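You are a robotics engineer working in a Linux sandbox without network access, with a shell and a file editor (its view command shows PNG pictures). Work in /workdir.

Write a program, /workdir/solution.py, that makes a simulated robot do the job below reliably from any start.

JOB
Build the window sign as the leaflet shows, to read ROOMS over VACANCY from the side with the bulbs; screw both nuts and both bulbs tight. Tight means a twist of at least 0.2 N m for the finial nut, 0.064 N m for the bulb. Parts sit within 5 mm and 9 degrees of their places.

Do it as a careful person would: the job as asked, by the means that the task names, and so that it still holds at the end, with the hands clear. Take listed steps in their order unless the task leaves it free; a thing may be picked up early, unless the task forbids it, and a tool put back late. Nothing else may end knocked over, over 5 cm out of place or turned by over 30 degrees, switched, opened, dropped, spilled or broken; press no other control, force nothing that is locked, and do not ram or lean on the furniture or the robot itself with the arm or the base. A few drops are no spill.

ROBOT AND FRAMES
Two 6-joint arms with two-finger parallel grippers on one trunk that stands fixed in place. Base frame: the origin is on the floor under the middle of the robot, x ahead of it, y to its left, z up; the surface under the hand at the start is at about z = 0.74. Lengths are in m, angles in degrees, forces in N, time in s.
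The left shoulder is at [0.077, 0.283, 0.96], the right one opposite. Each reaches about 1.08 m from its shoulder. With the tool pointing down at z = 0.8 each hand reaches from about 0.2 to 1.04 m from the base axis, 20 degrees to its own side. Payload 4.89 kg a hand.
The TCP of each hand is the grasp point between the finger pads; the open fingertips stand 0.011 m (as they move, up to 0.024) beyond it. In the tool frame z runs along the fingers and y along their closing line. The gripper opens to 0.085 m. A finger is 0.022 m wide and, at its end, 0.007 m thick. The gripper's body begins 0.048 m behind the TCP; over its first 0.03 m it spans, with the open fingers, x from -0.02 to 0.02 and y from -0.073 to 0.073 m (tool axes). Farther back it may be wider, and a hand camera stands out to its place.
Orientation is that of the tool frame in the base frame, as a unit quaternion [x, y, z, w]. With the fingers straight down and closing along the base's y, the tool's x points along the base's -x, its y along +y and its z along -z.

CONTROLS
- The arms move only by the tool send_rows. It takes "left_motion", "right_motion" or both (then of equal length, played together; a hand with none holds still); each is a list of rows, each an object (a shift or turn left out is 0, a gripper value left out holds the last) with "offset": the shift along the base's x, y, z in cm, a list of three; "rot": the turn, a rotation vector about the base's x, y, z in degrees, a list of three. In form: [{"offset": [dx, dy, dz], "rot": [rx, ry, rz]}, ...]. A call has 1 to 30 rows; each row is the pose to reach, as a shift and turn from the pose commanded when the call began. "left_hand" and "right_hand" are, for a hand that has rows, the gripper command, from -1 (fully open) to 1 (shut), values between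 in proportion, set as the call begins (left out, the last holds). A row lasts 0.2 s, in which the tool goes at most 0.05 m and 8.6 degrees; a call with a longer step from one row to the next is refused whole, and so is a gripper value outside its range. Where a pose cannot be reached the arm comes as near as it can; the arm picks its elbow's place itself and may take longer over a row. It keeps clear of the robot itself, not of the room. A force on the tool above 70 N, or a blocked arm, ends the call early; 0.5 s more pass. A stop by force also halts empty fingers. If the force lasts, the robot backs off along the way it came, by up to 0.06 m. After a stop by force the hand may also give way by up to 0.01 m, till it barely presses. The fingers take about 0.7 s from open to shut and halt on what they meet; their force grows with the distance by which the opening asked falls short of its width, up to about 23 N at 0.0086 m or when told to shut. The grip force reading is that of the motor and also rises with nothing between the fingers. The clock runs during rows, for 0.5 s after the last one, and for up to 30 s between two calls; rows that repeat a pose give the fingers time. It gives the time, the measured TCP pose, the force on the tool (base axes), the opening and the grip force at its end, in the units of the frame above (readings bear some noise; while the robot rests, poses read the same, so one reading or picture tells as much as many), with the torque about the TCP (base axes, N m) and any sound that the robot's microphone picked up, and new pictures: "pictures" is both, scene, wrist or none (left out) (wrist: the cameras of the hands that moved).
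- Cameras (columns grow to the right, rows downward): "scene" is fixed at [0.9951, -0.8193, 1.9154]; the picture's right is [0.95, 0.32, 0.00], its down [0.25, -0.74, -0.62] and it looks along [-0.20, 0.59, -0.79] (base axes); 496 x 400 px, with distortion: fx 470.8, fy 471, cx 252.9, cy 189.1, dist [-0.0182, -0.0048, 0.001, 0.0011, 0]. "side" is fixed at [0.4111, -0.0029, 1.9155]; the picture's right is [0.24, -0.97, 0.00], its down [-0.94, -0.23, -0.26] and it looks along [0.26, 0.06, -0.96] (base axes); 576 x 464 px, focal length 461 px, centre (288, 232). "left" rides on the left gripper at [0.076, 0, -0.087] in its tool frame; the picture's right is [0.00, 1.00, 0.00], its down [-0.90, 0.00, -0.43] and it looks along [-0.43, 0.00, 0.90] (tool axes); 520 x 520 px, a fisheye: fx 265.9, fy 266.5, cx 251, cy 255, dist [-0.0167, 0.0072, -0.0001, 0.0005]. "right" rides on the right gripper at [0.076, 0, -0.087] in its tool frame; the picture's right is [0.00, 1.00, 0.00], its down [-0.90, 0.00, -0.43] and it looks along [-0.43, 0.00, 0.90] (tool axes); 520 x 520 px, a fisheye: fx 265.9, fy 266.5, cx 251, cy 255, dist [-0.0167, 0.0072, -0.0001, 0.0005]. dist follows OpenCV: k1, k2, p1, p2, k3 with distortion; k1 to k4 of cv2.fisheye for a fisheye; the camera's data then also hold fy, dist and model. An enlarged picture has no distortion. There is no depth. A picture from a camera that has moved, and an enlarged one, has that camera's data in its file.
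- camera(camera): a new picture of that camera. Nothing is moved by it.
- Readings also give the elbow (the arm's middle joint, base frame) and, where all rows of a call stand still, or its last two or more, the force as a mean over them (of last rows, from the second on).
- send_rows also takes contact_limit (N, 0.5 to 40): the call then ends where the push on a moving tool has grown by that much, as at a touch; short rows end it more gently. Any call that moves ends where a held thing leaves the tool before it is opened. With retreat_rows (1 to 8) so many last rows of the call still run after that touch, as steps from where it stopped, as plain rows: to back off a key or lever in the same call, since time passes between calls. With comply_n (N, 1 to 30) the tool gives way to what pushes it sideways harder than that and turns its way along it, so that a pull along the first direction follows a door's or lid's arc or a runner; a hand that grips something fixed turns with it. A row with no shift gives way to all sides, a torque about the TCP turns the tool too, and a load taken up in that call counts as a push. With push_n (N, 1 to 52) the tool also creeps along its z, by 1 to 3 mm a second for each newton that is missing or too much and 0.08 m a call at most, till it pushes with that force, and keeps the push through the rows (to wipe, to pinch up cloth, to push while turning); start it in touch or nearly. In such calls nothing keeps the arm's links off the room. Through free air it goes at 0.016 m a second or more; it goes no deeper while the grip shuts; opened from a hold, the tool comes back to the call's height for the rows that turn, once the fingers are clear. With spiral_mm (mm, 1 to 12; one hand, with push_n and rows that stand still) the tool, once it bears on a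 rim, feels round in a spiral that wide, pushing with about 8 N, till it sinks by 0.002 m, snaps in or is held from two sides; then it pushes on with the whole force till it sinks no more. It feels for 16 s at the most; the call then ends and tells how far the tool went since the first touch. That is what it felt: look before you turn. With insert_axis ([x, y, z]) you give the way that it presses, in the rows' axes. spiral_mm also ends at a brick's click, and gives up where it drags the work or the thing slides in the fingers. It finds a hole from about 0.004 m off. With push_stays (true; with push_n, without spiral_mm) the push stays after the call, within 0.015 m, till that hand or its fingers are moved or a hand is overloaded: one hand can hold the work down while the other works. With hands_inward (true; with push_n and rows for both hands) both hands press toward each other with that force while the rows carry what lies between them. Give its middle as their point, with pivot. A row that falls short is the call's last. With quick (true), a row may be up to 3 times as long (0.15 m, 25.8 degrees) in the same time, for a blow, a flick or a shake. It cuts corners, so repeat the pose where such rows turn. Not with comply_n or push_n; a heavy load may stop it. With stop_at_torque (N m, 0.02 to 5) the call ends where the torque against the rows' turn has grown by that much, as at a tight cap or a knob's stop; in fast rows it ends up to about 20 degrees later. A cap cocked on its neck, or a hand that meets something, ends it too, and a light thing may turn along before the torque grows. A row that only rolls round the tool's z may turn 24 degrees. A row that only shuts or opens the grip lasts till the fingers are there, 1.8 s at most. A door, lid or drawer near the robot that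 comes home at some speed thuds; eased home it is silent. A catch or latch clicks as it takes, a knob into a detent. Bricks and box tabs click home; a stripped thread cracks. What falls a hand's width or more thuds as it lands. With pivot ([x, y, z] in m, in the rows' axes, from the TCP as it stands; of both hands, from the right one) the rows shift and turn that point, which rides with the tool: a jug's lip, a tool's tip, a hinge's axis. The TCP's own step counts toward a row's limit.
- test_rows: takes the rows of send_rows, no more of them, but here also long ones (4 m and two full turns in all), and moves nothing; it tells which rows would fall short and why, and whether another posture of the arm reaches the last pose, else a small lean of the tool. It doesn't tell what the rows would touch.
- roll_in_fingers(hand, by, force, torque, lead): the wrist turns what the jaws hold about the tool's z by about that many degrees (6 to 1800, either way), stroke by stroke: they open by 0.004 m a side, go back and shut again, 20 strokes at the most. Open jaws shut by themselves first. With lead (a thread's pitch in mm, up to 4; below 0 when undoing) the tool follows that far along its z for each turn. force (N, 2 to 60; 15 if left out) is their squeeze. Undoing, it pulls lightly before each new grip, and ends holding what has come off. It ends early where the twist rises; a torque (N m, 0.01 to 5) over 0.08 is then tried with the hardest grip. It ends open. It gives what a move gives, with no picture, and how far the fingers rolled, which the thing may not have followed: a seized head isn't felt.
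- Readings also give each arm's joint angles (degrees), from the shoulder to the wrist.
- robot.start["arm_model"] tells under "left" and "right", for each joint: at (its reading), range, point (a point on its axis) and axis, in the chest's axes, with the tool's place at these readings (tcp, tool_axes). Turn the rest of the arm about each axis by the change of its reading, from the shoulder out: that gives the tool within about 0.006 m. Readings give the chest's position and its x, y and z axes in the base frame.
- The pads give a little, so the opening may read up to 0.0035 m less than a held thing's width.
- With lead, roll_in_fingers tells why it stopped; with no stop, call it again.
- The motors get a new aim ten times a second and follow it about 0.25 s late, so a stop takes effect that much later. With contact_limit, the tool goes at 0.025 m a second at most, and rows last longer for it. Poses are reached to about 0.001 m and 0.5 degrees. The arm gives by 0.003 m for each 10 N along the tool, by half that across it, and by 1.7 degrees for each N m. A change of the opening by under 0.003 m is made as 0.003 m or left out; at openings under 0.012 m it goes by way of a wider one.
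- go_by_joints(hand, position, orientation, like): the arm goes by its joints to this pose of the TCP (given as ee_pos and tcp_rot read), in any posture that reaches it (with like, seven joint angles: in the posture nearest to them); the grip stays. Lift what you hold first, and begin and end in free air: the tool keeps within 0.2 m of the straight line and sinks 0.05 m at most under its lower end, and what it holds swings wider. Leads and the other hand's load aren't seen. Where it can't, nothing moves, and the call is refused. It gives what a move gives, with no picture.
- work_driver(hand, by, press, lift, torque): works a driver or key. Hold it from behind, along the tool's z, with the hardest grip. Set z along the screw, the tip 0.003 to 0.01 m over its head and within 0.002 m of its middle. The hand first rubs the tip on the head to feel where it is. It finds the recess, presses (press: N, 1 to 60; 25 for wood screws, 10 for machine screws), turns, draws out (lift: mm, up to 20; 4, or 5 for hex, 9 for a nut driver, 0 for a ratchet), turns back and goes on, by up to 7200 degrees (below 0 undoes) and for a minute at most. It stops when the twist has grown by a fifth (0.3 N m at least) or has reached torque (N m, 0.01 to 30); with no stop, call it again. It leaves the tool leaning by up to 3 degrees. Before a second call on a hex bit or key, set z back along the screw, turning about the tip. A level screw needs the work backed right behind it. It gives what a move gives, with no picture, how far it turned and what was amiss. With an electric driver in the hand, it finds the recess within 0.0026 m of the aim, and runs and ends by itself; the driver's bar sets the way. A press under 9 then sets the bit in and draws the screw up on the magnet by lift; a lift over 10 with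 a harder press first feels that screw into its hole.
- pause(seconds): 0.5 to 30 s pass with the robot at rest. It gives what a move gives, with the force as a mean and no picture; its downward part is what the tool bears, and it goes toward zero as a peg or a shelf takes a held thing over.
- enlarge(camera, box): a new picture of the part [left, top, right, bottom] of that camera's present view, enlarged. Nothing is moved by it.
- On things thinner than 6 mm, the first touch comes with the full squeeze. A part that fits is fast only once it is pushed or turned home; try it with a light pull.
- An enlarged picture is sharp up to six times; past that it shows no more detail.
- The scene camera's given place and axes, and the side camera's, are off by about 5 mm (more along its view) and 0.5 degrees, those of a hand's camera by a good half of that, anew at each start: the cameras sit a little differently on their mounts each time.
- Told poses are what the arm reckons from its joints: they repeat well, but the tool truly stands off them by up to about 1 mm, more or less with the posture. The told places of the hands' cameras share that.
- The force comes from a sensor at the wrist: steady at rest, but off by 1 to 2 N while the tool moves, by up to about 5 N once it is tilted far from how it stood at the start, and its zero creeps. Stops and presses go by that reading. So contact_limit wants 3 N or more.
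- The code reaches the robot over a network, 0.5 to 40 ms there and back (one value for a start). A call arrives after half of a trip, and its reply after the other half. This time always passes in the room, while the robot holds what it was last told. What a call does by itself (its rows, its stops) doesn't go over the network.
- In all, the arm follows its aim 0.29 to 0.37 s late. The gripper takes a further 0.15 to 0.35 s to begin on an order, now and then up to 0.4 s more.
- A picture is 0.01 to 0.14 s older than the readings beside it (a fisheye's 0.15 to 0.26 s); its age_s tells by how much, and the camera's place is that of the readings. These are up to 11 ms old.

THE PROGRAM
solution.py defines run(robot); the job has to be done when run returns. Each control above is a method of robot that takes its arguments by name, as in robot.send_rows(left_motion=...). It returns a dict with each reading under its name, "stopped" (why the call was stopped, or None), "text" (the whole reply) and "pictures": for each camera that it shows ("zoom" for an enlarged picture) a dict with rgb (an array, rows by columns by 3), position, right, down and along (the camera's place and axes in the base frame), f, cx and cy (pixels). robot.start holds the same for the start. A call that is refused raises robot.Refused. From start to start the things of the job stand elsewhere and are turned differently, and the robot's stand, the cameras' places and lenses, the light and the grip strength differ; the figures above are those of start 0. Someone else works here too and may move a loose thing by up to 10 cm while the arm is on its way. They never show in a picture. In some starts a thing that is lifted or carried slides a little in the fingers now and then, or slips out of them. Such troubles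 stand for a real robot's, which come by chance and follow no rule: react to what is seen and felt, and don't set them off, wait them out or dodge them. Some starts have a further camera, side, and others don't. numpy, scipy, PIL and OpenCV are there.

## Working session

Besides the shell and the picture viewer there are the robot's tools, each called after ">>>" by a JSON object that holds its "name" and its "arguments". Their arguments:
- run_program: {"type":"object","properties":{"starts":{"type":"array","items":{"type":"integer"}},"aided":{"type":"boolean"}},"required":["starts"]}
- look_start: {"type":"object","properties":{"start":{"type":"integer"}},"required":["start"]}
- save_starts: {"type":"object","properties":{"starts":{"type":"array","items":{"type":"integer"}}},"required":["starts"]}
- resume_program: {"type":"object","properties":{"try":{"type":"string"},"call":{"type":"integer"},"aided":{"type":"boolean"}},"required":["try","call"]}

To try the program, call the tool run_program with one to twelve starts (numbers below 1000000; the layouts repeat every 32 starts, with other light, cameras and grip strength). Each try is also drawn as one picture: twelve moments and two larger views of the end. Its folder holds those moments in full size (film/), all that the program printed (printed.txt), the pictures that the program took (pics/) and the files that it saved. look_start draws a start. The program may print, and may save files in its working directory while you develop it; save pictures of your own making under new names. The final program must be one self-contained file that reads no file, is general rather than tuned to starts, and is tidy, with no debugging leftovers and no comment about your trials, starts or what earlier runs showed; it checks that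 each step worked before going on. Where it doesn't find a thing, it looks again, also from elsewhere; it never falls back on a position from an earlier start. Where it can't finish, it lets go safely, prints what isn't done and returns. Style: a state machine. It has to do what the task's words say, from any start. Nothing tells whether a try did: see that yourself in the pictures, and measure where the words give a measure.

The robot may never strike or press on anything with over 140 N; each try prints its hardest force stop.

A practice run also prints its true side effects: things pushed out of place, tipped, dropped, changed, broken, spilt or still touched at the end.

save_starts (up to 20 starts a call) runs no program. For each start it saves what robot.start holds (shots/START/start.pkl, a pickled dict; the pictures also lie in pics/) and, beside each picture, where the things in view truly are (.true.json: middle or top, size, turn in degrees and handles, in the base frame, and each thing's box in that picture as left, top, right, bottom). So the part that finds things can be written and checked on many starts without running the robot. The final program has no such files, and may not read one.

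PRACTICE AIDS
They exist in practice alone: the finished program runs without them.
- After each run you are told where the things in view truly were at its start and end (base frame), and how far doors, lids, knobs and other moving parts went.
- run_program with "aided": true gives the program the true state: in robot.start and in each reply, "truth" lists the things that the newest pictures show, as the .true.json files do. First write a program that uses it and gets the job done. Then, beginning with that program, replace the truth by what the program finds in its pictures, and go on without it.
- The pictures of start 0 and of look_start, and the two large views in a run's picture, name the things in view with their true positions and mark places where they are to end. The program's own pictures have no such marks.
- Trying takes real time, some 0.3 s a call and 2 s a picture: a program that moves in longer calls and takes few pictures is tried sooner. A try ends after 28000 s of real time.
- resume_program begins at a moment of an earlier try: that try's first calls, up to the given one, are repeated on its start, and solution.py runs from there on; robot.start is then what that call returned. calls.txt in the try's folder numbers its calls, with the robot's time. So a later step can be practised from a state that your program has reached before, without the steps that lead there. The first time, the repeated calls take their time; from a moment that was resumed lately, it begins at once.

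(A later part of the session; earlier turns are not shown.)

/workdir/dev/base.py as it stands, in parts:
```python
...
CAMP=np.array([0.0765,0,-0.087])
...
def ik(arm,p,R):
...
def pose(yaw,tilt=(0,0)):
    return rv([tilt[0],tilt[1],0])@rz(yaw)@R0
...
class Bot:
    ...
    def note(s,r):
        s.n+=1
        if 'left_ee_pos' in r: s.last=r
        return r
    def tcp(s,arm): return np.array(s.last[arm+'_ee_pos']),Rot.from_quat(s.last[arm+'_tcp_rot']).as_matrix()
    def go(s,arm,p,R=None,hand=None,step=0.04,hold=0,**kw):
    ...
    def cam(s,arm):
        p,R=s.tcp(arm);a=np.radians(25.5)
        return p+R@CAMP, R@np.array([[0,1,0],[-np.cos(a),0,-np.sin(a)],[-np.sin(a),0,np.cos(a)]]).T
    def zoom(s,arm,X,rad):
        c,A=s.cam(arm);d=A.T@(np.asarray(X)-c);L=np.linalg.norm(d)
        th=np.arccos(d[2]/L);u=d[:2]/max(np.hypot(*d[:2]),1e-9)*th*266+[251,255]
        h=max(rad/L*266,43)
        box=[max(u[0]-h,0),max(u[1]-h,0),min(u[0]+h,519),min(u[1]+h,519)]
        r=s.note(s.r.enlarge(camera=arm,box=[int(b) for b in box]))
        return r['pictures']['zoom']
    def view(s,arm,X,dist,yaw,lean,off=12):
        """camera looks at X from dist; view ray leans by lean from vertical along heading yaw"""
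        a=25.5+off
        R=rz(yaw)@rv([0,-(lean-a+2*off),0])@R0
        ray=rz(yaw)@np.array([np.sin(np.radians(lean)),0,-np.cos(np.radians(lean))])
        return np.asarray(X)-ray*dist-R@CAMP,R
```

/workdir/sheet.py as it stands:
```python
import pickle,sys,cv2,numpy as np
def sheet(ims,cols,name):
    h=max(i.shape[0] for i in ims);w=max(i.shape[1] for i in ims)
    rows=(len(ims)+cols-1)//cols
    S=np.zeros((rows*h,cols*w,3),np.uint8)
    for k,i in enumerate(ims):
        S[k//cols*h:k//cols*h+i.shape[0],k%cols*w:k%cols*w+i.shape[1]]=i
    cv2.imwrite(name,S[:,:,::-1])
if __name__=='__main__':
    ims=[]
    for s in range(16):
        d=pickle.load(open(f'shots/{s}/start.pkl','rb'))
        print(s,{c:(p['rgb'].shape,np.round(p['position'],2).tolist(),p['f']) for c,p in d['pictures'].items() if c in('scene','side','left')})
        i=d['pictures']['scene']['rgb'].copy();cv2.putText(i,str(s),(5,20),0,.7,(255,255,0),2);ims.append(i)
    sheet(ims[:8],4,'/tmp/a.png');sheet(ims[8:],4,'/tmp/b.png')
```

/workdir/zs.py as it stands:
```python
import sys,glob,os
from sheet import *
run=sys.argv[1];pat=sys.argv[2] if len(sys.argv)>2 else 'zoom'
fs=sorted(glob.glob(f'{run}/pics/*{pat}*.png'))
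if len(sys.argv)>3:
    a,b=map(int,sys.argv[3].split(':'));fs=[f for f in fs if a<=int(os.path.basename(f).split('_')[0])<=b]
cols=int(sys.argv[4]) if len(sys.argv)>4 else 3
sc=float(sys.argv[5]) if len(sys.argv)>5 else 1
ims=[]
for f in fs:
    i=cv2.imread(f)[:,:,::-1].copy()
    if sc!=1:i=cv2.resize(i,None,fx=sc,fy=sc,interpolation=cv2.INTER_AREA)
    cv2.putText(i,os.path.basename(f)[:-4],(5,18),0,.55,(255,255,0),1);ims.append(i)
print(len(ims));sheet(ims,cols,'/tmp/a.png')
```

View /tmp/b.png

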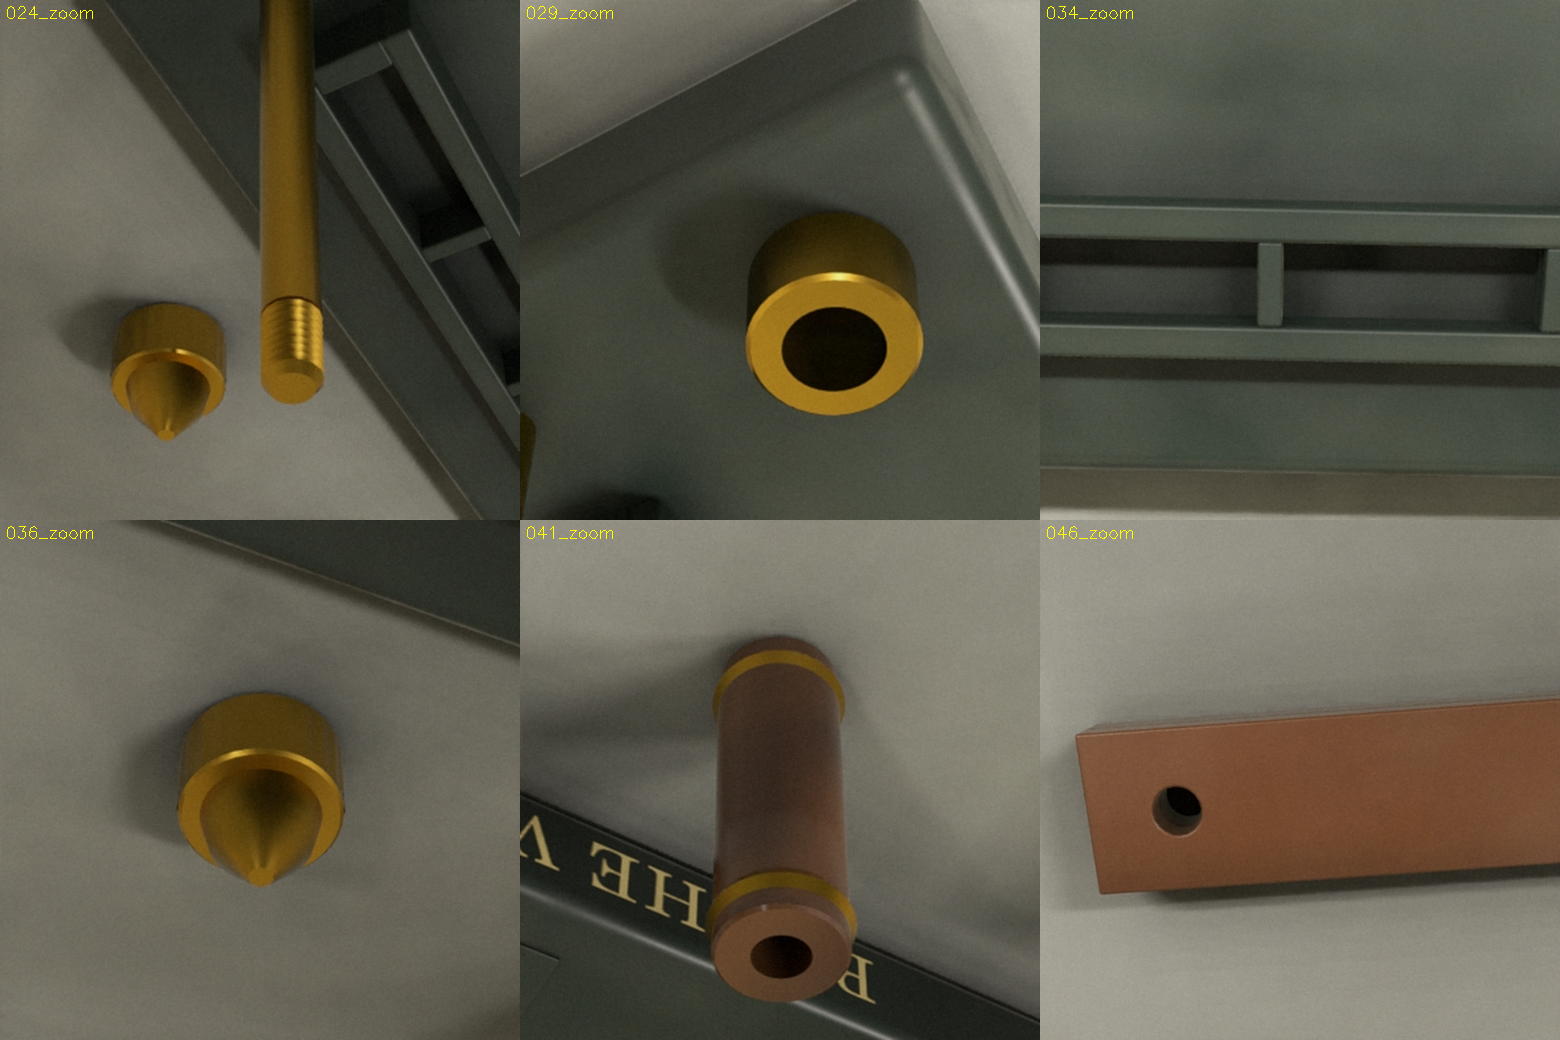

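View /tmp/a.png

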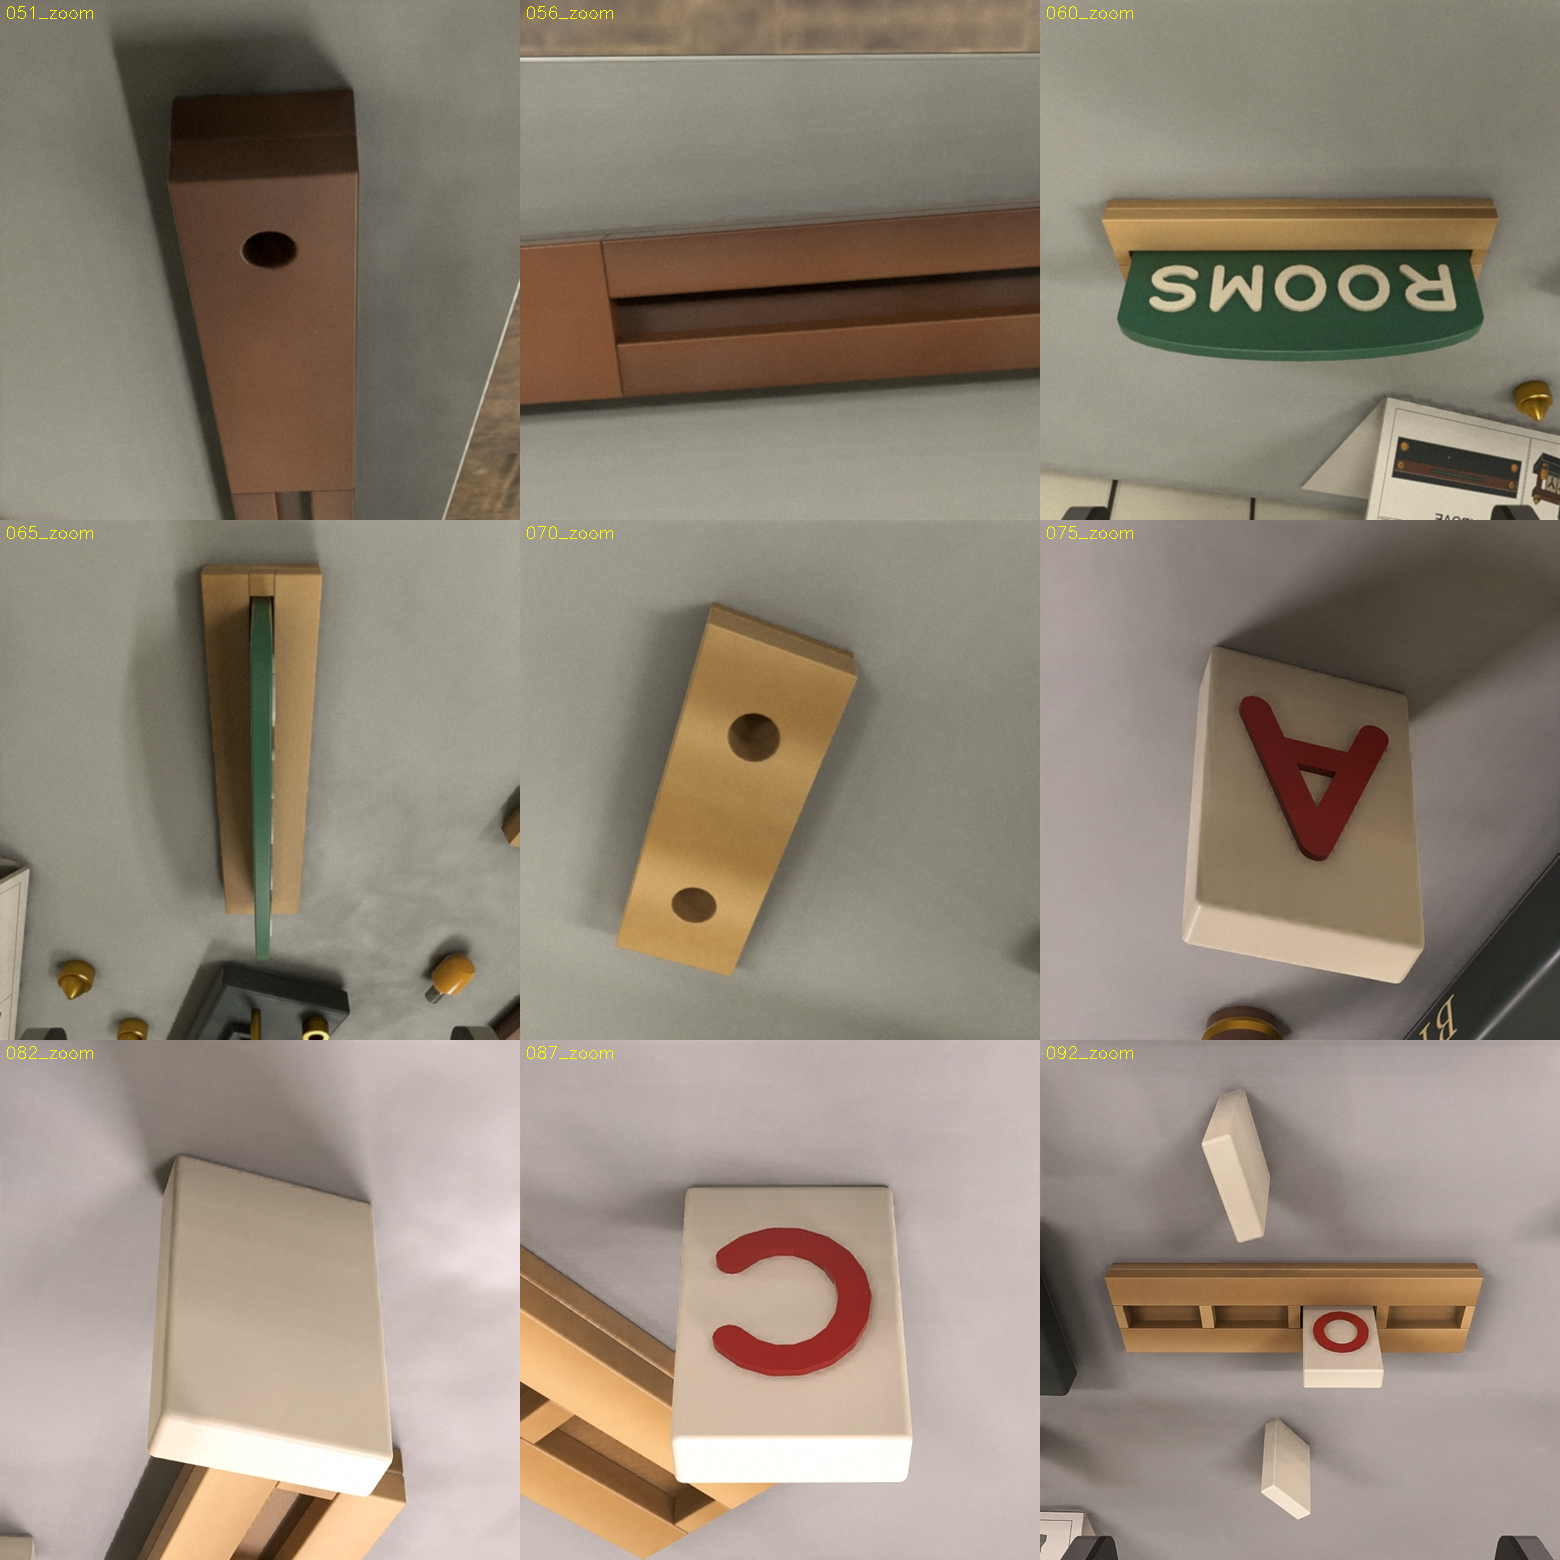

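```bash
cd /workdir; cat > dev/m1.py <<'E'
import json,numpy as np
def bp(n,uv,z,run='runs/004_start0'):
    j=json.load(open(f'{run}/pics/{n:03d}_zoom.json'))
    d=np.array(j['right'])*(uv[0]-j['cx'])/j['f']+np.array(j['down'])*(uv[1]-j['cy'])/j['f']+np.array(j['along'])
    c=np.array(j['position']);return (c+d*(z-c[2])/d[2])*1000
np.set_printoptions(precision=1,suppress=True)
print(json.load(open('runs/004_start0/pics/004_zoom.json')))
for nm,n,z,pts in [('bulb',4,.7525,[(102,288),(127,222),(168,210),(278,213),(275,368),(320,256),(318,330),(332,260),(412,260),(405,330)]),
 ('foot',14,.762,[(180,90),(184,423),(519,95)]),('sock',14,.775,[(250,170),(214,170),(287,170),(229,170),(272,170)]),('post',14,.866,[(243,426),(226,426),(260,426)]),('postb',14,.762,[(248,332)]),
 ('pocket',14,.772,[(313,302),(313,373),(330,319),(330,359),(456,321),(467,321)]),
 ('pocket',34,.772,[(218,206),(218,242),(218,326),(218,358),(242,242),(502,248)]),
 ('rail',46,.76,[(37,214),(60,373),(137,290),(112,290),(162,290)]),('slot',56,.76,[(90,298),(97,344),(82,240),(102,397)]),
 ('holder',70,.755,[(191,107),(337,158),(96,425),(213,455),(234,217),(208,217),(260,217),(174,385)]),
 ('rack',92,.758,[(68,238),(444,238),(85,312),(427,312),(84,266),(161,266),(172,266),(88,288)]),
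 ('stand',60,.758,[(62,219),(458,219)]),('stand',65,.758,[(201,54),(321,54),(250,77),(274,77)]),
 ]:
    print(nm,[bp(n,p,z)[:2] for p in pts])
E
python3 dev/m1.py
cat > dev/e2.py <<'E'
def run(robot):
    b=Bot(robot)
    def wide(arm,X,half):
        c,A=b.cam(arm);L=np.linalg.norm(np.array(X)-c)
        return b.zoom(arm,X,half*L)
    for arm,other in (('left','right'),('right','left')):
        s=SIDE[arm]
        b.go(other,[0.45,-0.55*s,1.12],pose(0))
        for (x,y) in ((0.52,0.42),(0.52,0.06),(0.8,0.06),(0.8,0.42)):
            R=pose(0,(0,-14 if x<0.6 else 8))
            p=np.array([x,y*s,1.25])-R@CAMP
            b.go(arm,p,R,hold=2)
            for X in ((0.6,y*s),(0.92,y*s)):
                wide(arm,[X[0],X[1],0.76],0.42)
            robot.camera(camera=arm)
E
cat dev/base.py dev/e2.py > solution.py
```

```text
{'position': [0.6128, -0.244, 0.9492], 'right': [0.0009, 1.0, 0.0023], 'down': [0.9257, -0.0017, 0.3783], 'along': [0.3783, 0.0018, -0.9257], 'f': 1195.9, 'cx': 259.8, 'cy': 533.3, 'age_s': 0.182}
bulb [array([ 649.7, -269.4]), array([ 639.2, -264.9]), array([ 637.3, -258.3]), array([ 637.8, -240.7]), array([ 663.2, -241. ]), array([ 644.6, -233.8]), array([ 656.7, -233.9]), array([ 645.2, -231.8]), array([ 645.2, -218.8]), array([ 656.7, -219.5])]
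foot [array([ 713.4, -196. ]), array([ 823.4, -198.9]), array([715.1, -90.1])]
sock [array([ 736.5, -174.2]), array([ 736.4, -185.3]), array([ 736.5, -162.8]), array([ 736.4, -180.7]), array([ 736.5, -167.4])]
post [array([ 787.8, -174.9]), array([ 787.8, -178.9]), array([ 787.8, -171. ])]
postb [array([ 790.1, -175.5])]
pocket [array([ 777.8, -153.8]), array([ 802. , -153.3]), array([ 783.4, -148. ]), array([ 797.1, -147.7]), array([ 784.2, -106.2]), array([ 784.2, -102.5])]
pocket [array([ 779. , -107.3]), array([ 784.6, -107.4]), array([ 798.1, -107.5]), array([ 803.4, -107.6]), array([ 784.6, -103.5]), array([785.5, -61.9])]
rail [array([ 530.7, -243.9]), array([ 562.3, -242.1]), array([ 545.3, -225.3]), array([ 545.3, -230.3]), array([ 545.3, -220.4])]
slot [array([ 534.9, -134.5]), array([ 544.2, -133.8]), array([ 523.5, -135.3]), array([ 555.5, -133.5])]
holder [array([ 587.2, -414.5]), array([ 586.7, -374.9]), array([ 697.4, -414.7]), array([ 696.8, -373.9]), array([ 611.4, -395. ]), array([ 613.9, -401.7]), array([ 609. , -388.3]), array([ 672.4, -394.8])]
rack [array([754.2, 255.7]), array([754., 458.]), array([803.4, 252.8]), array([803.2, 460.3]), array([771.5, 260.1]), array([771.4, 303.3]), array([771.4, 309.5]), array([786.1, 258.8])]
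stand [array([ 858. , -467.7]), array([ 792.6, -278.7])]
stand [array([ 902.1, -449.2]), array([ 855.4, -465.4]), array([ 880.4, -447.9]), array([ 870.8, -451.2])]
```

>>> {"name": "run_program", "arguments": {"starts": [2]}}

```text
start 2: the program ran to its end; ended at 25 s after 34 calls; force stops 0; side effects: none; picture: runs/005_start2/film.png
truly, at the start (base frame, m): sign foot middle [0.66, -0.083, 0.803], turned 88.0 degrees; letter v tile middle [0.662, 0.315, 0.772], turned -166.0 degrees; letter a tile middle [0.766, 0.026, 0.772], turned 108.0 degrees; letter c tile middle [0.835, 0.299, 0.772], turned -176.0 degrees; letter a tile middle [0.87, 0.013, 0.772], turned 160.0 degrees; letter n tile middle [0.498, 0.331, 0.772], turned 7.0 degrees; letter c tile middle [0.499, 0.265, 0.772], turned -70.0 degrees; letter y tile middle [0.778, 0.159, 0.772], turned -1.0 degrees; top rail middle [0.541, -0.051, 0.75], turned -92.0 degrees; rooms board middle [0.814, -0.398, 0.786], turned -97.0 degrees; pillar middle [0.482, -0.26, 0.773], turned 117.0 degrees; pillar middle [0.598, -0.326, 0.773], turned -147.0 degrees; finial nut middle [0.478, -0.069, 0.754], turned 41.0 degrees; bulb middle [0.479, -0.425, 0.752], turned -136.0 degrees; finial nut middle [0.885, -0.127, 0.754], turned 71.0 degrees; bulb middle [0.54, -0.364, 0.752], turned 8.0 degrees
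truly, at the end (base frame, m): sign foot middle [0.66, -0.083, 0.803], turned 88.0 degrees; letter v tile middle [0.662, 0.315, 0.772], turned -166.0 degrees; letter a tile middle [0.766, 0.026, 0.772], turned 108.0 degrees; letter c tile middle [0.835, 0.299, 0.772], turned -176.0 degrees; letter a tile middle [0.87, 0.013, 0.772], turned 160.0 degrees; letter n tile middle [0.498, 0.331, 0.772], turned 7.0 degrees; letter c tile middle [0.499, 0.265, 0.772], turned -70.0 degrees; letter y tile middle [0.778, 0.159, 0.772], turned -1.0 degrees; top rail middle [0.541, -0.051, 0.75], turned -92.0 degrees; rooms board middle [0.814, -0.398, 0.786], turned -97.0 degrees; pillar middle [0.482, -0.26, 0.773], turned 117.0 degrees; pillar middle [0.598, -0.326, 0.773], turned -147.0 degrees; finial nut middle [0.478, -0.069, 0.754], turned 41.0 degrees; bulb middle [0.479, -0.425, 0.752], turned -136.0 degrees; finial nut middle [0.885, -0.127, 0.754], turned 71.0 degrees; bulb middle [0.54, -0.364, 0.752], turned 8.0 degrees
no ik [0.86364745 0.06       1.15319994]
no ik [0.86364745 0.42       1.15319994]
no ik [ 0.86364745 -0.06        1.15319994]
no ik [ 0.86364745 -0.42        1.15319994]
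```

```bash
cd /workdir; python3 zs.py runs/005_start2 zoom 0:100 4 0.8
```

```text
16
```

View /tmp/a.png

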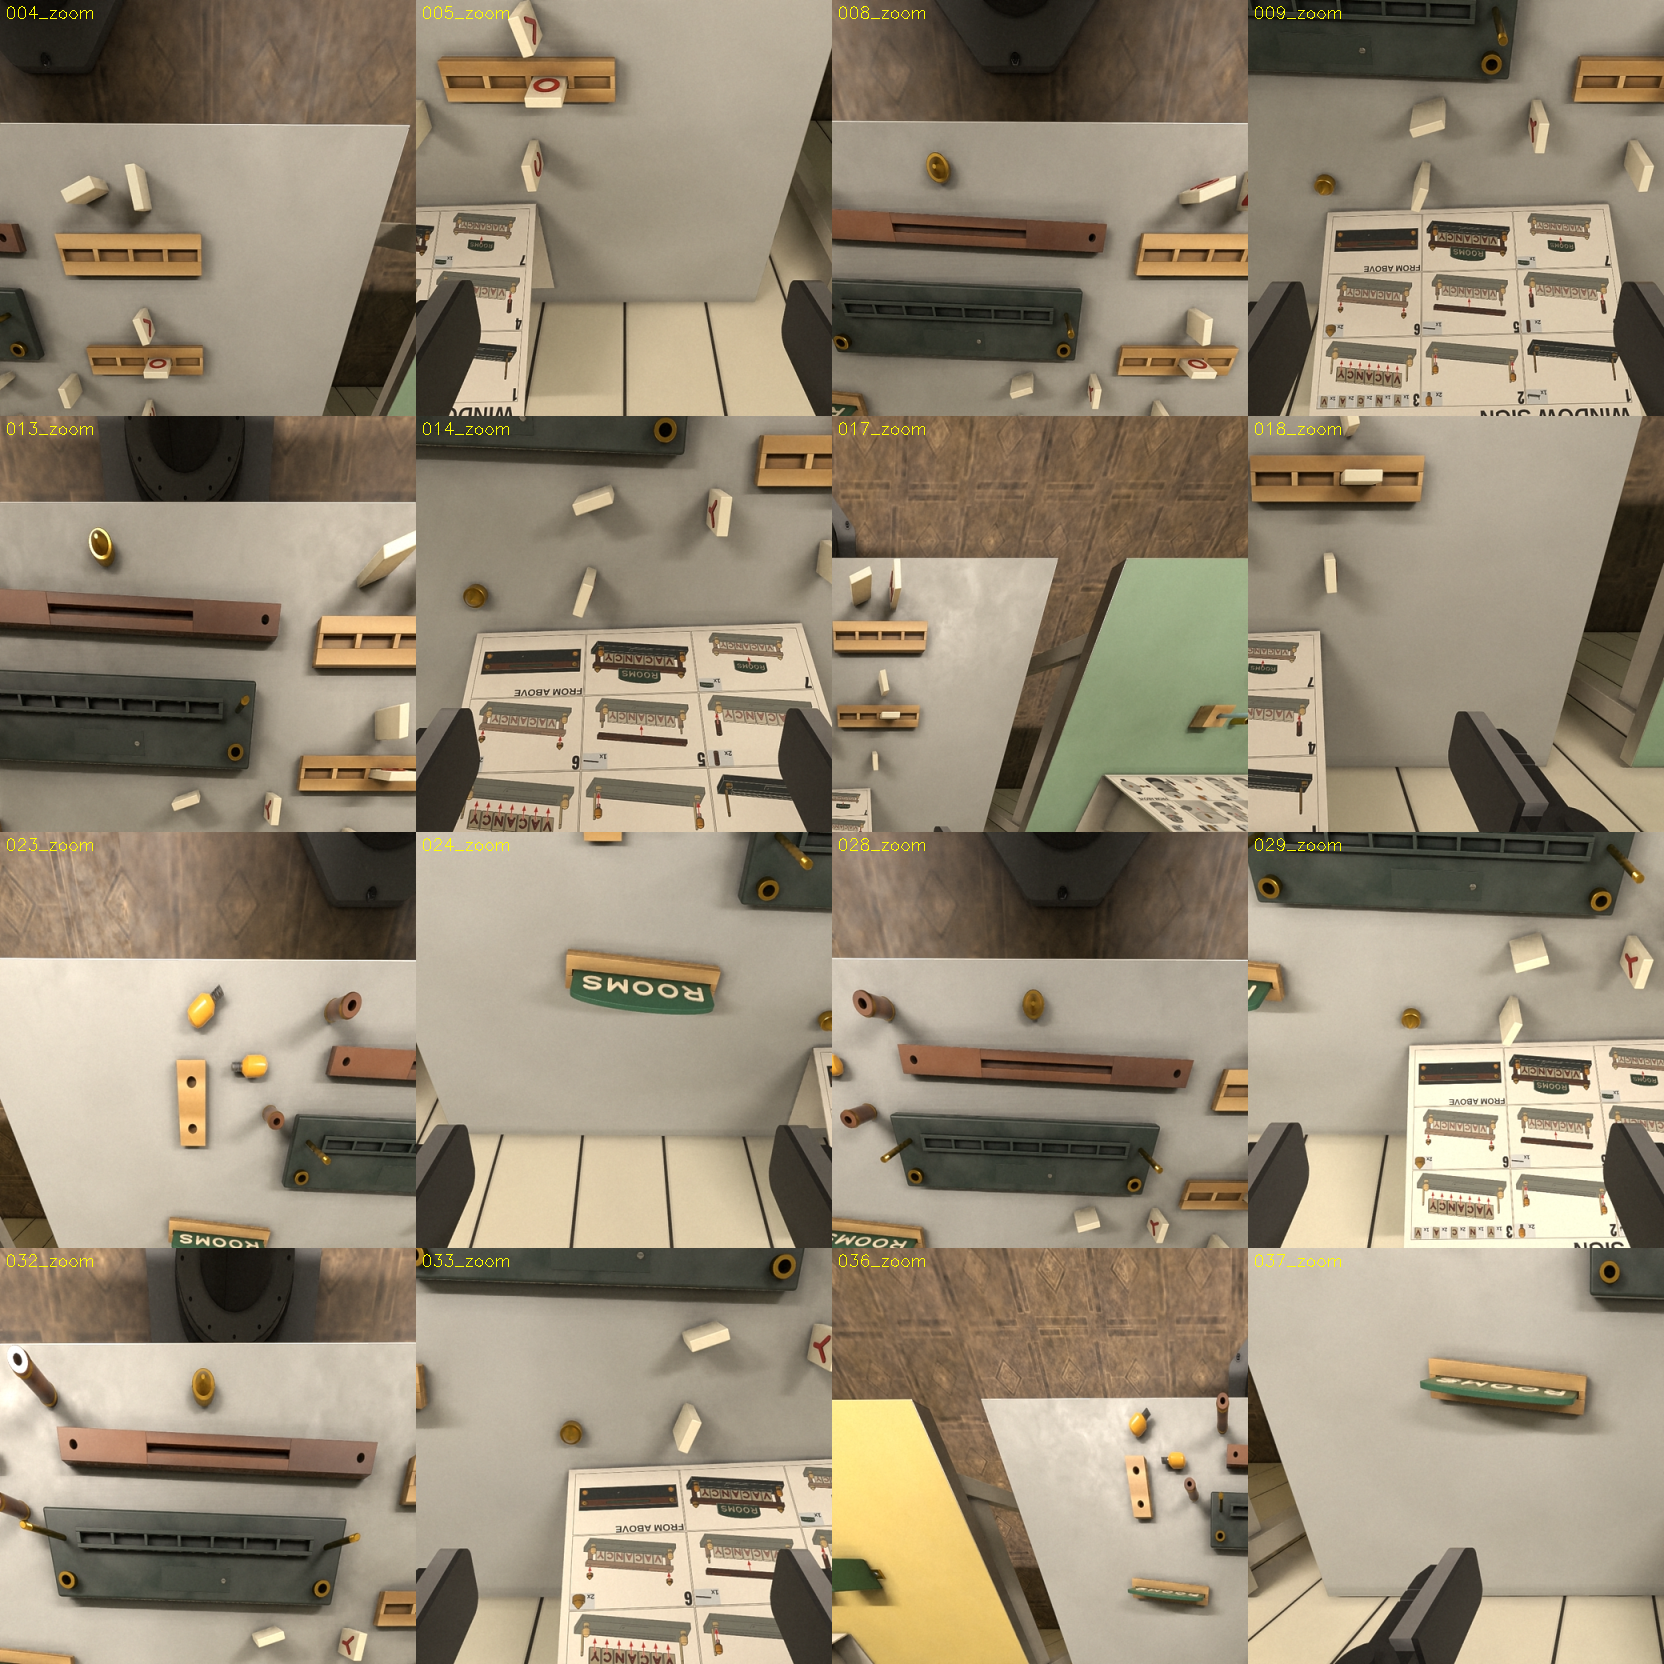

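```bash
cd /workdir; cat > dev/e3.py <<'E'
def run(robot):
    b=Bot(robot)
    X=np.array([0.6,0.2,1.0])
    b.go('left',X,pose(0))
    p,R=b.view('right',X+[0,0,0.08],0.5,90,90,off=12)
    print(p,ik('right',p,R))
    b.go('right',p,R,hold=2)
    b.zoom('right',X+[0,0,0.13],0.22)
    b.zoom('right',X+[0,0,0.05],0.13)
    b.go('left',X,pose(90),hold=2)
    b.zoom('right',X+[0,0,0.05],0.13)
    for h in (0.0,0.6,1):
        r=b.go('left',X,pose(90),hand=h,hold=6); print(h,r['left_gripper_width'],r['left_ee_pos'],r['left_grasp_force'])
        b.zoom('right',X+[0,0,0.02],0.08)
        b.zoom('left',X,0.08)
    print(r['text'])
    b.go('right',[0.5,-0.4,1.0],pose(0))
    T=np.array([0.7,0.1,0.95]);Q=pose(-30,(5,-10))
    def err(r):
        q,M=b.tcp('left');print('err',np.round((q-T)*1000,1),np.round(Rot.from_matrix(M@Q.T).as_rotvec(degrees=True),2),r['left_force'],r['time_s'])
    err(b.go('left',T,Q))
    err(b.note(robot.pause(seconds=0.5)))
    err(b.note(robot.pause(seconds=1)))
    for i in range(4): err(b.go('left',T,Q))
    for i in range(8):
        r=b.note(robot.send_rows(left_motion=[{'offset':[0.03,0,0],'rot':[0,0,0.1]}]));err(r)
    for i in range(6):
        r=b.note(robot.send_rows(left_motion=[{'offset':[0,0,-0.3]}]));err(r)
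    for i in range(3):
        r=b.note(robot.send_rows(left_motion=[{'offset':[0,0,0]}]));err(r)
    print(robot.test_rows(left_motion=[{'offset':[30,0,0]}]))
E
cat dev/base.py dev/e3.py > solution.py
```

```text
(no output)
```

>>> {"name": "run_program", "arguments": {"starts": [0]}}

```text
start 0: the program ran to its end; ended at 48 s after 43 calls; force stops 0; side effects: none; picture: runs/006_start0/film.png
truly, at the start (base frame, m): sign foot middle [0.77, 0.009, 0.803], turned -91.0 degrees; letter v tile middle [0.889, 0.152, 0.772], turned -180.0 degrees; letter a tile middle [0.652, 0.193, 0.772], turned -178.0 degrees; letter c tile middle [0.547, 0.409, 0.772], turned -43.0 degrees; letter a tile middle [0.898, 0.071, 0.772], turned 47.0 degrees; letter n tile middle [0.694, 0.534, 0.772], turned 112.0 degrees; letter c tile middle [0.691, 0.332, 0.772], turned 15.0 degrees; letter y tile middle [0.893, 0.348, 0.772], turned 38.0 degrees; top rail middle [0.531, -0.043, 0.75], turned -86.0 degrees; rooms board middle [0.846, -0.365, 0.786], turned -71.0 degrees; pillar middle [0.892, 0.019, 0.773], turned -93.0 degrees; pillar middle [0.676, 0.075, 0.773], turned -4.0 degrees; finial nut middle [0.873, -0.076, 0.754], turned 146.0 degrees; bulb middle [0.637, -0.055, 0.752], turned 144.0 degrees; finial nut middle [0.929, -0.144, 0.754], turned 90.0 degrees; bulb middle [0.648, -0.243, 0.752], turned -174.0 degrees
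truly, at the end (base frame, m): sign foot middle [0.77, 0.009, 0.803], turned -91.0 degrees; letter v tile middle [0.889, 0.152, 0.772], turned -180.0 degrees; letter a tile middle [0.652, 0.193, 0.772], turned -178.0 degrees; letter c tile middle [0.547, 0.409, 0.772], turned -43.0 degrees; letter a tile middle [0.898, 0.071, 0.772], turned 47.0 degrees; letter n tile middle [0.694, 0.534, 0.772], turned 112.0 degrees; letter c tile middle [0.691, 0.332, 0.772], turned 15.0 degrees; letter y tile middle [0.893, 0.348, 0.772], turned 38.0 degrees; top rail middle [0.531, -0.043, 0.75], turned -86.0 degrees; rooms board middle [0.846, -0.365, 0.786], turned -71.0 degrees; pillar middle [0.892, 0.019, 0.773], turned -93.0 degrees; pillar middle [0.676, 0.075, 0.773], turned -4.0 degrees; finial nut middle [0.873, -0.076, 0.754], turned 146.0 degrees; bulb middle [0.637, -0.055, 0.752], turned 144.0 degrees; finial nut middle [0.929, -0.144, 0.754], turned 90.0 degrees; bulb middle [0.648, -0.243, 0.752], turned -174.0 degrees

left_grasp_force: 17.9
left_joint angles: [8.9, 13.5, 0.0, 96.1, 109.5, 90.2, 98.6]
left_elbow: [0.157, 0.398, 1.3731]
right_ee_pos: [0.6005, -0.1975, 1.1338]
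right_tcp_rot: [-0.555, 0.557, 0.437, 0.438]
right_force: [1.8, -0.7, 0.6]
right_mean force: [1.8, -0.55, 0.48]
right_moment: [0.23, 0.26, 0.37]
right_gripper_width: 0.0851
right_grasp_force: 0.1
right_joint angles: [-15.7, 10.9, 0.0, 95.8, 58.7, 20.5, -139.8]
right_elbow: [0.139, -0.435, 1.3771]
left joints allow a turn about the tool's z of: [270.0, -70.0]
chest position: [-0.0002, -0.0, 0.96]
chest axes: [[1.0, 0.0, 0.0], [0.0, 1.0, 0.0], [0.0, 0.0, 1.0]]
err [ 0.  -0.4 -0.1] [-0.13  0.26  0.08] [0.4, 0.4, -0.1] 27.4
err [ 0.  -0.1  0.1] [-0.17  0.14  0.19] [0.7, 0.3, -0.1] 28.4
err [ 0.  -0.1  0. ] [-0.17  0.14  0.19] [0.6, 0.2, -0.2] 30.0
err [0.  0.  0.1] [ 0.48 -0.15  0.09] [0.6, 0.4, 0.2] 30.8
err [0.  0.1 0.1] [-0.23  0.2  -0.4 ] [0.9, -0.2, 0.2] 31.7
err [0.  0.1 0.2] [-0.02 -0.25  0.04] [1.2, 0.4, 0.3] 32.5
err [0.  0.1 0.1] [-0.13 -0.22  0.03] [0.6, 0.4, -0.2] 33.4
err [0.  0.1 0.1] [-0.13 -0.22  0.03] [0.6, 0.0, -0.2] 34.3
err [0.  0.1 0. ] [-0.13 -0.22  0.03] [0.7, 0.3, 0.1] 35.1
err [1.1 0.6 0. ] [-0.18  0.23  0.67] [0.5, 0.5, 0.2] 36.0
err [1.1 0.6 0.1] [-0.21  0.12  0.66] [0.5, 0.4, 0.1] 36.8
err [1.1 0.6 0.1] [-0.21  0.12  0.66] [0.5, 0.2, 0.1] 37.7
err [ 1.4 -0.4  0.1] [-0.21  0.12  0.66] [0.5, 0.5, 0.3] 38.6
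err [ 2.3 -0.3 -0.1] [-0.21  0.12  0.66] [0.1, 0.2, -0.2] 39.4
err [ 2.3 -0.3 -0.1] [-0.21  0.12  0.66] [0.4, 0.3, 0.4] 40.3
err [ 2.3  0.  -3.2] [-0.18  0.23  0.67] [0.5, 0.6, 0.3] 41.1
err [ 2.3 -0.2 -6.2] [-0.21  0.12  0.66] [0.7, 0.3, 0.1] 42.0
err [ 2.4 -0.1 -9.1] [-0.21  0.12  0.66] [0.9, -0.1, 0.1] 42.9
err [  2.4  -0.2 -12.3] [-0.21  0.12  0.66] [0.8, 0.1, 0.0] 43.7
err [  2.3  -0.3 -15.4] [-0.18  0.23  0.67] [0.4, 0.0, 0.2] 44.6
err [  2.5  -0.3 -18.2] [-0.21  0.12  0.66] [0.8, 0.3, 0.0] 45.4
err [  2.5  -0.3 -18.1] [-0.21  0.12  0.66] [0.8, 0.0, 0.0] 46.3
err [  2.5  -0.3 -18.1] [-0.21  0.12  0.66] [0.7, -0.3, 0.0] 47.2
err [  2.5  -0.3 -18.1] [-0.21  0.12  0.66] [0.5, -0.2, 0.1] 48.0
{'stopped': None, 'text': 'left hand would fall short: row 1 (row 1: joint 3 at its end (1 is at the shoulder); short by 0.065 m and 0.0 degrees; no clear posture reaches the last pose from here)', 'left hand would fall short': 'row 1 (row 1: joint 3 at its end (1 is at the shoulder); short by 0.065 m and 0.0 degrees; no clear posture reaches the last pose from here)', 'pictures': {}}
```

```bash
cd /workdir; head -30 runs/006_start0/printed.txt | cut -c1-200; python3 zs.py runs/006_start0 zoom 0:100 3
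```

```text
[ 0.6        -0.19754525  1.13407655] [ -15.72789658   11.01839503    0.           95.54271547   58.09157268
   20.6155073  -140.34266809]
0.0 0.0431 [0.6002, 0.2003, 1.0001] 0.0
0.6 0.0171 [0.5994, 0.1992, 1.0002] 0.1
1 0.0 [0.6003, 0.2003, 0.9994] 17.9
time_s: 17.7
left_ee_pos: [0.6003, 0.2003, 0.9994]
left_tcp_rot: [-0.705, 0.709, 0.002, 0.001]
left_force: [-0.1, 0.0, 0.0]
left_mean force: [-0.07, -0.02, -0.3]
left_moment: [0.0, -0.03, 0.0]
left_gripper_width: 0.0
left_grasp_force: 17.9
left_joint angles: [8.9, 13.5, 0.0, 96.1, 109.5, 90.2, 98.6]
left_elbow: [0.157, 0.398, 1.3731]
right_ee_pos: [0.6005, -0.1975, 1.1338]
right_tcp_rot: [-0.555, 0.557, 0.437, 0.438]
right_force: [1.8, -0.7, 0.6]
right_mean force: [1.8, -0.55, 0.48]
right_moment: [0.23, 0.26, 0.37]
right_gripper_width: 0.0851
right_grasp_force: 0.1
right_joint angles: [-15.7, 10.9, 0.0, 95.8, 58.7, 20.5, -139.8]
right_elbow: [0.139, -0.435, 1.3771]
left joints allow a turn about the tool's z of: [270.0, -70.0]
chest position: [-0.0002, -0.0, 0.96]
chest axes: [[1.0, 0.0, 0.0], [0.0, 1.0, 0.0], [0.0, 0.0, 1.0]]
err [ 0.  -0.4 -0.1] [-0.13  0.26  0.08] [0.4, 0.4, -0.1] 27.4
err [ 0.  -0.1  0.1] [-0.17  0.14  0.19] [0.7, 0.3, -0.1] 28.4
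err [ 0.  -0.1  0. ] [-0.17  0.14  0.19] [0.6, 0.2, -0.2] 30.0
9
```

View /tmp/a.png

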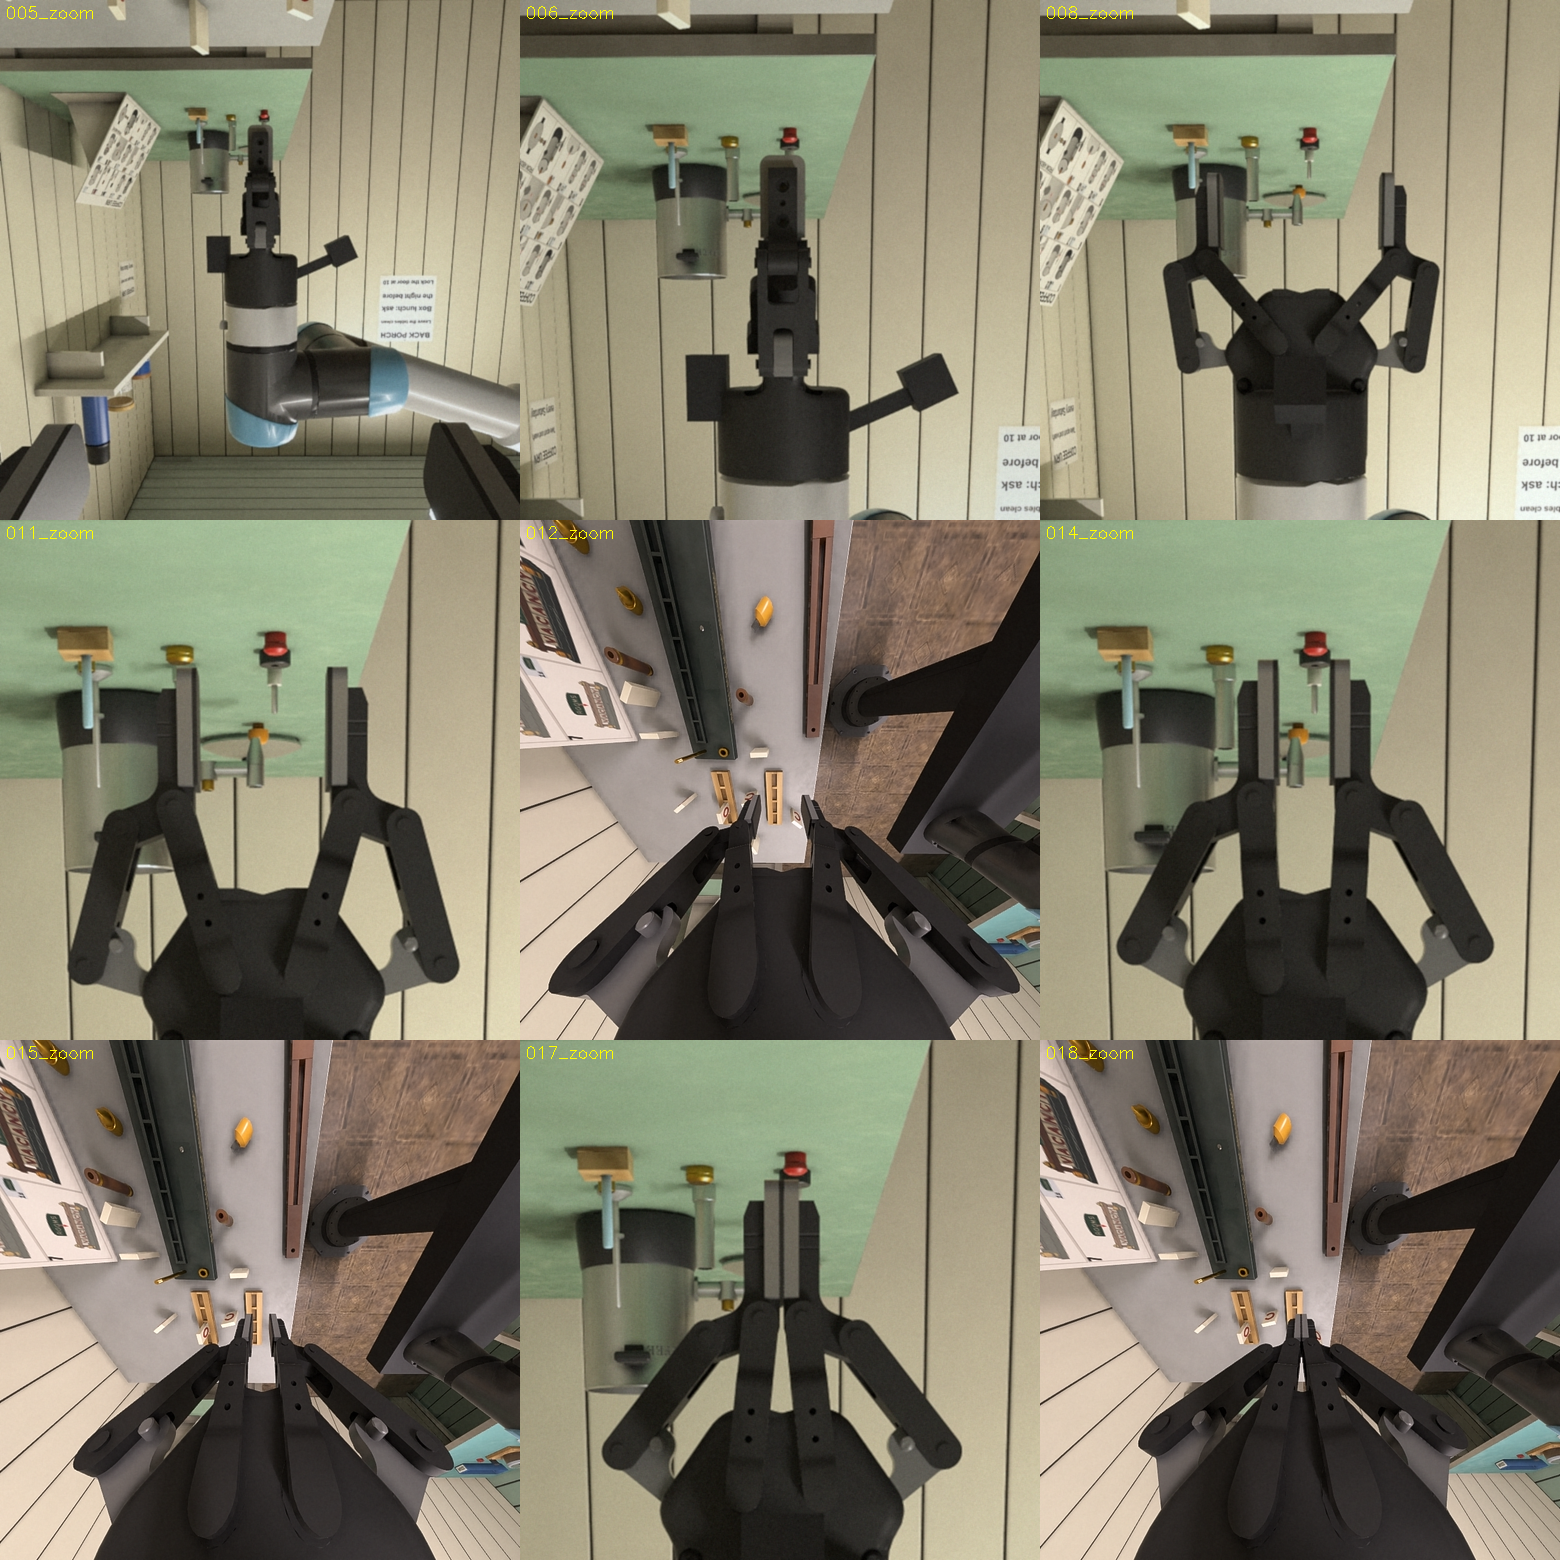

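```bash
cd /workdir; cat > dev/m2.py <<'E'
import json,numpy as np
np.set_printoptions(precision=0,suppress=True)
def bp(n,uv,y=0.2,run='runs/006_start0'):
    j=json.load(open(f'{run}/pics/{n:03d}_zoom.json'))
    d=np.array(j['right'])*(uv[0]-j['cx'])/j['f']+np.array(j['down'])*(uv[1]-j['cy'])/j['f']+np.array(j['along'])
    c=np.array(j['position']);P=(c+d*(y-c[1])/d[1]);return np.array([0.6-P[0],1.0-P[2]])*1000
print('side',[bp(6,p,.19) for p in [(243,157),(285,157),(236,245),(292,245),(230,290),(298,290),(166,355),(208,355),(168,421),(420,353),(438,390),(400,410),(378,372),(198,388),(330,388),(198,478)]])
print('wrist',[bp(5,p) for p in [(226,345),(296,345),(226,420),(262,446),(298,420),(370,350),(408,355),(405,415)]])
print('open',[bp(8,p,.19) for p in [(340,172),(355,172),(367,188),(367,245),(398,268),(392,372),(330,340),(275,290),(328,400)]])
print('43',[bp(11,p,.19) for p in [(326,147),(347,147),(367,172),(367,262),(410,292),(459,445),(385,470),(280,368)]])
print('17',[bp(14,p,.19) for p in [(291,140),(311,140),(330,162),(330,255),(375,283),(455,425)]])
E
python3 dev/m2.py
```

```text
side [array([-11.,  15.]), array([11., 15.]), array([-14., -29.]), array([ 15., -29.]), array([-18., -52.]), array([ 19., -52.]), array([-53., -86.]), array([-30., -86.]), array([ -53., -122.]), array([ 86., -85.]), array([  96., -105.]), array([  76., -116.]), array([ 63., -96.]), array([ -36., -104.]), array([  37., -104.]), array([ -37., -154.])]
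wrist [array([ -36., -199.]), array([  38., -199.]), array([ -37., -283.]), array([   2., -313.]), array([  41., -283.]), array([ 116., -204.]), array([ 156., -210.]), array([ 157., -277.])]
open [array([40.,  8.]), array([48.,  8.]), array([55., -0.]), array([ 55., -29.]), array([ 72., -41.]), array([ 71., -96.]), array([ 37., -78.]), array([  6., -52.]), array([  36., -111.])]
43 [array([20., 19.]), array([27., 19.]), array([34., 11.]), array([ 34., -17.]), array([ 48., -27.]), array([ 66., -77.]), array([ 41., -85.]), array([  5., -51.])]
17 [array([ 8., 21.]), array([15., 21.]), array([21., 14.]), array([ 22., -15.]), array([ 37., -24.]), array([ 65., -70.])]
```

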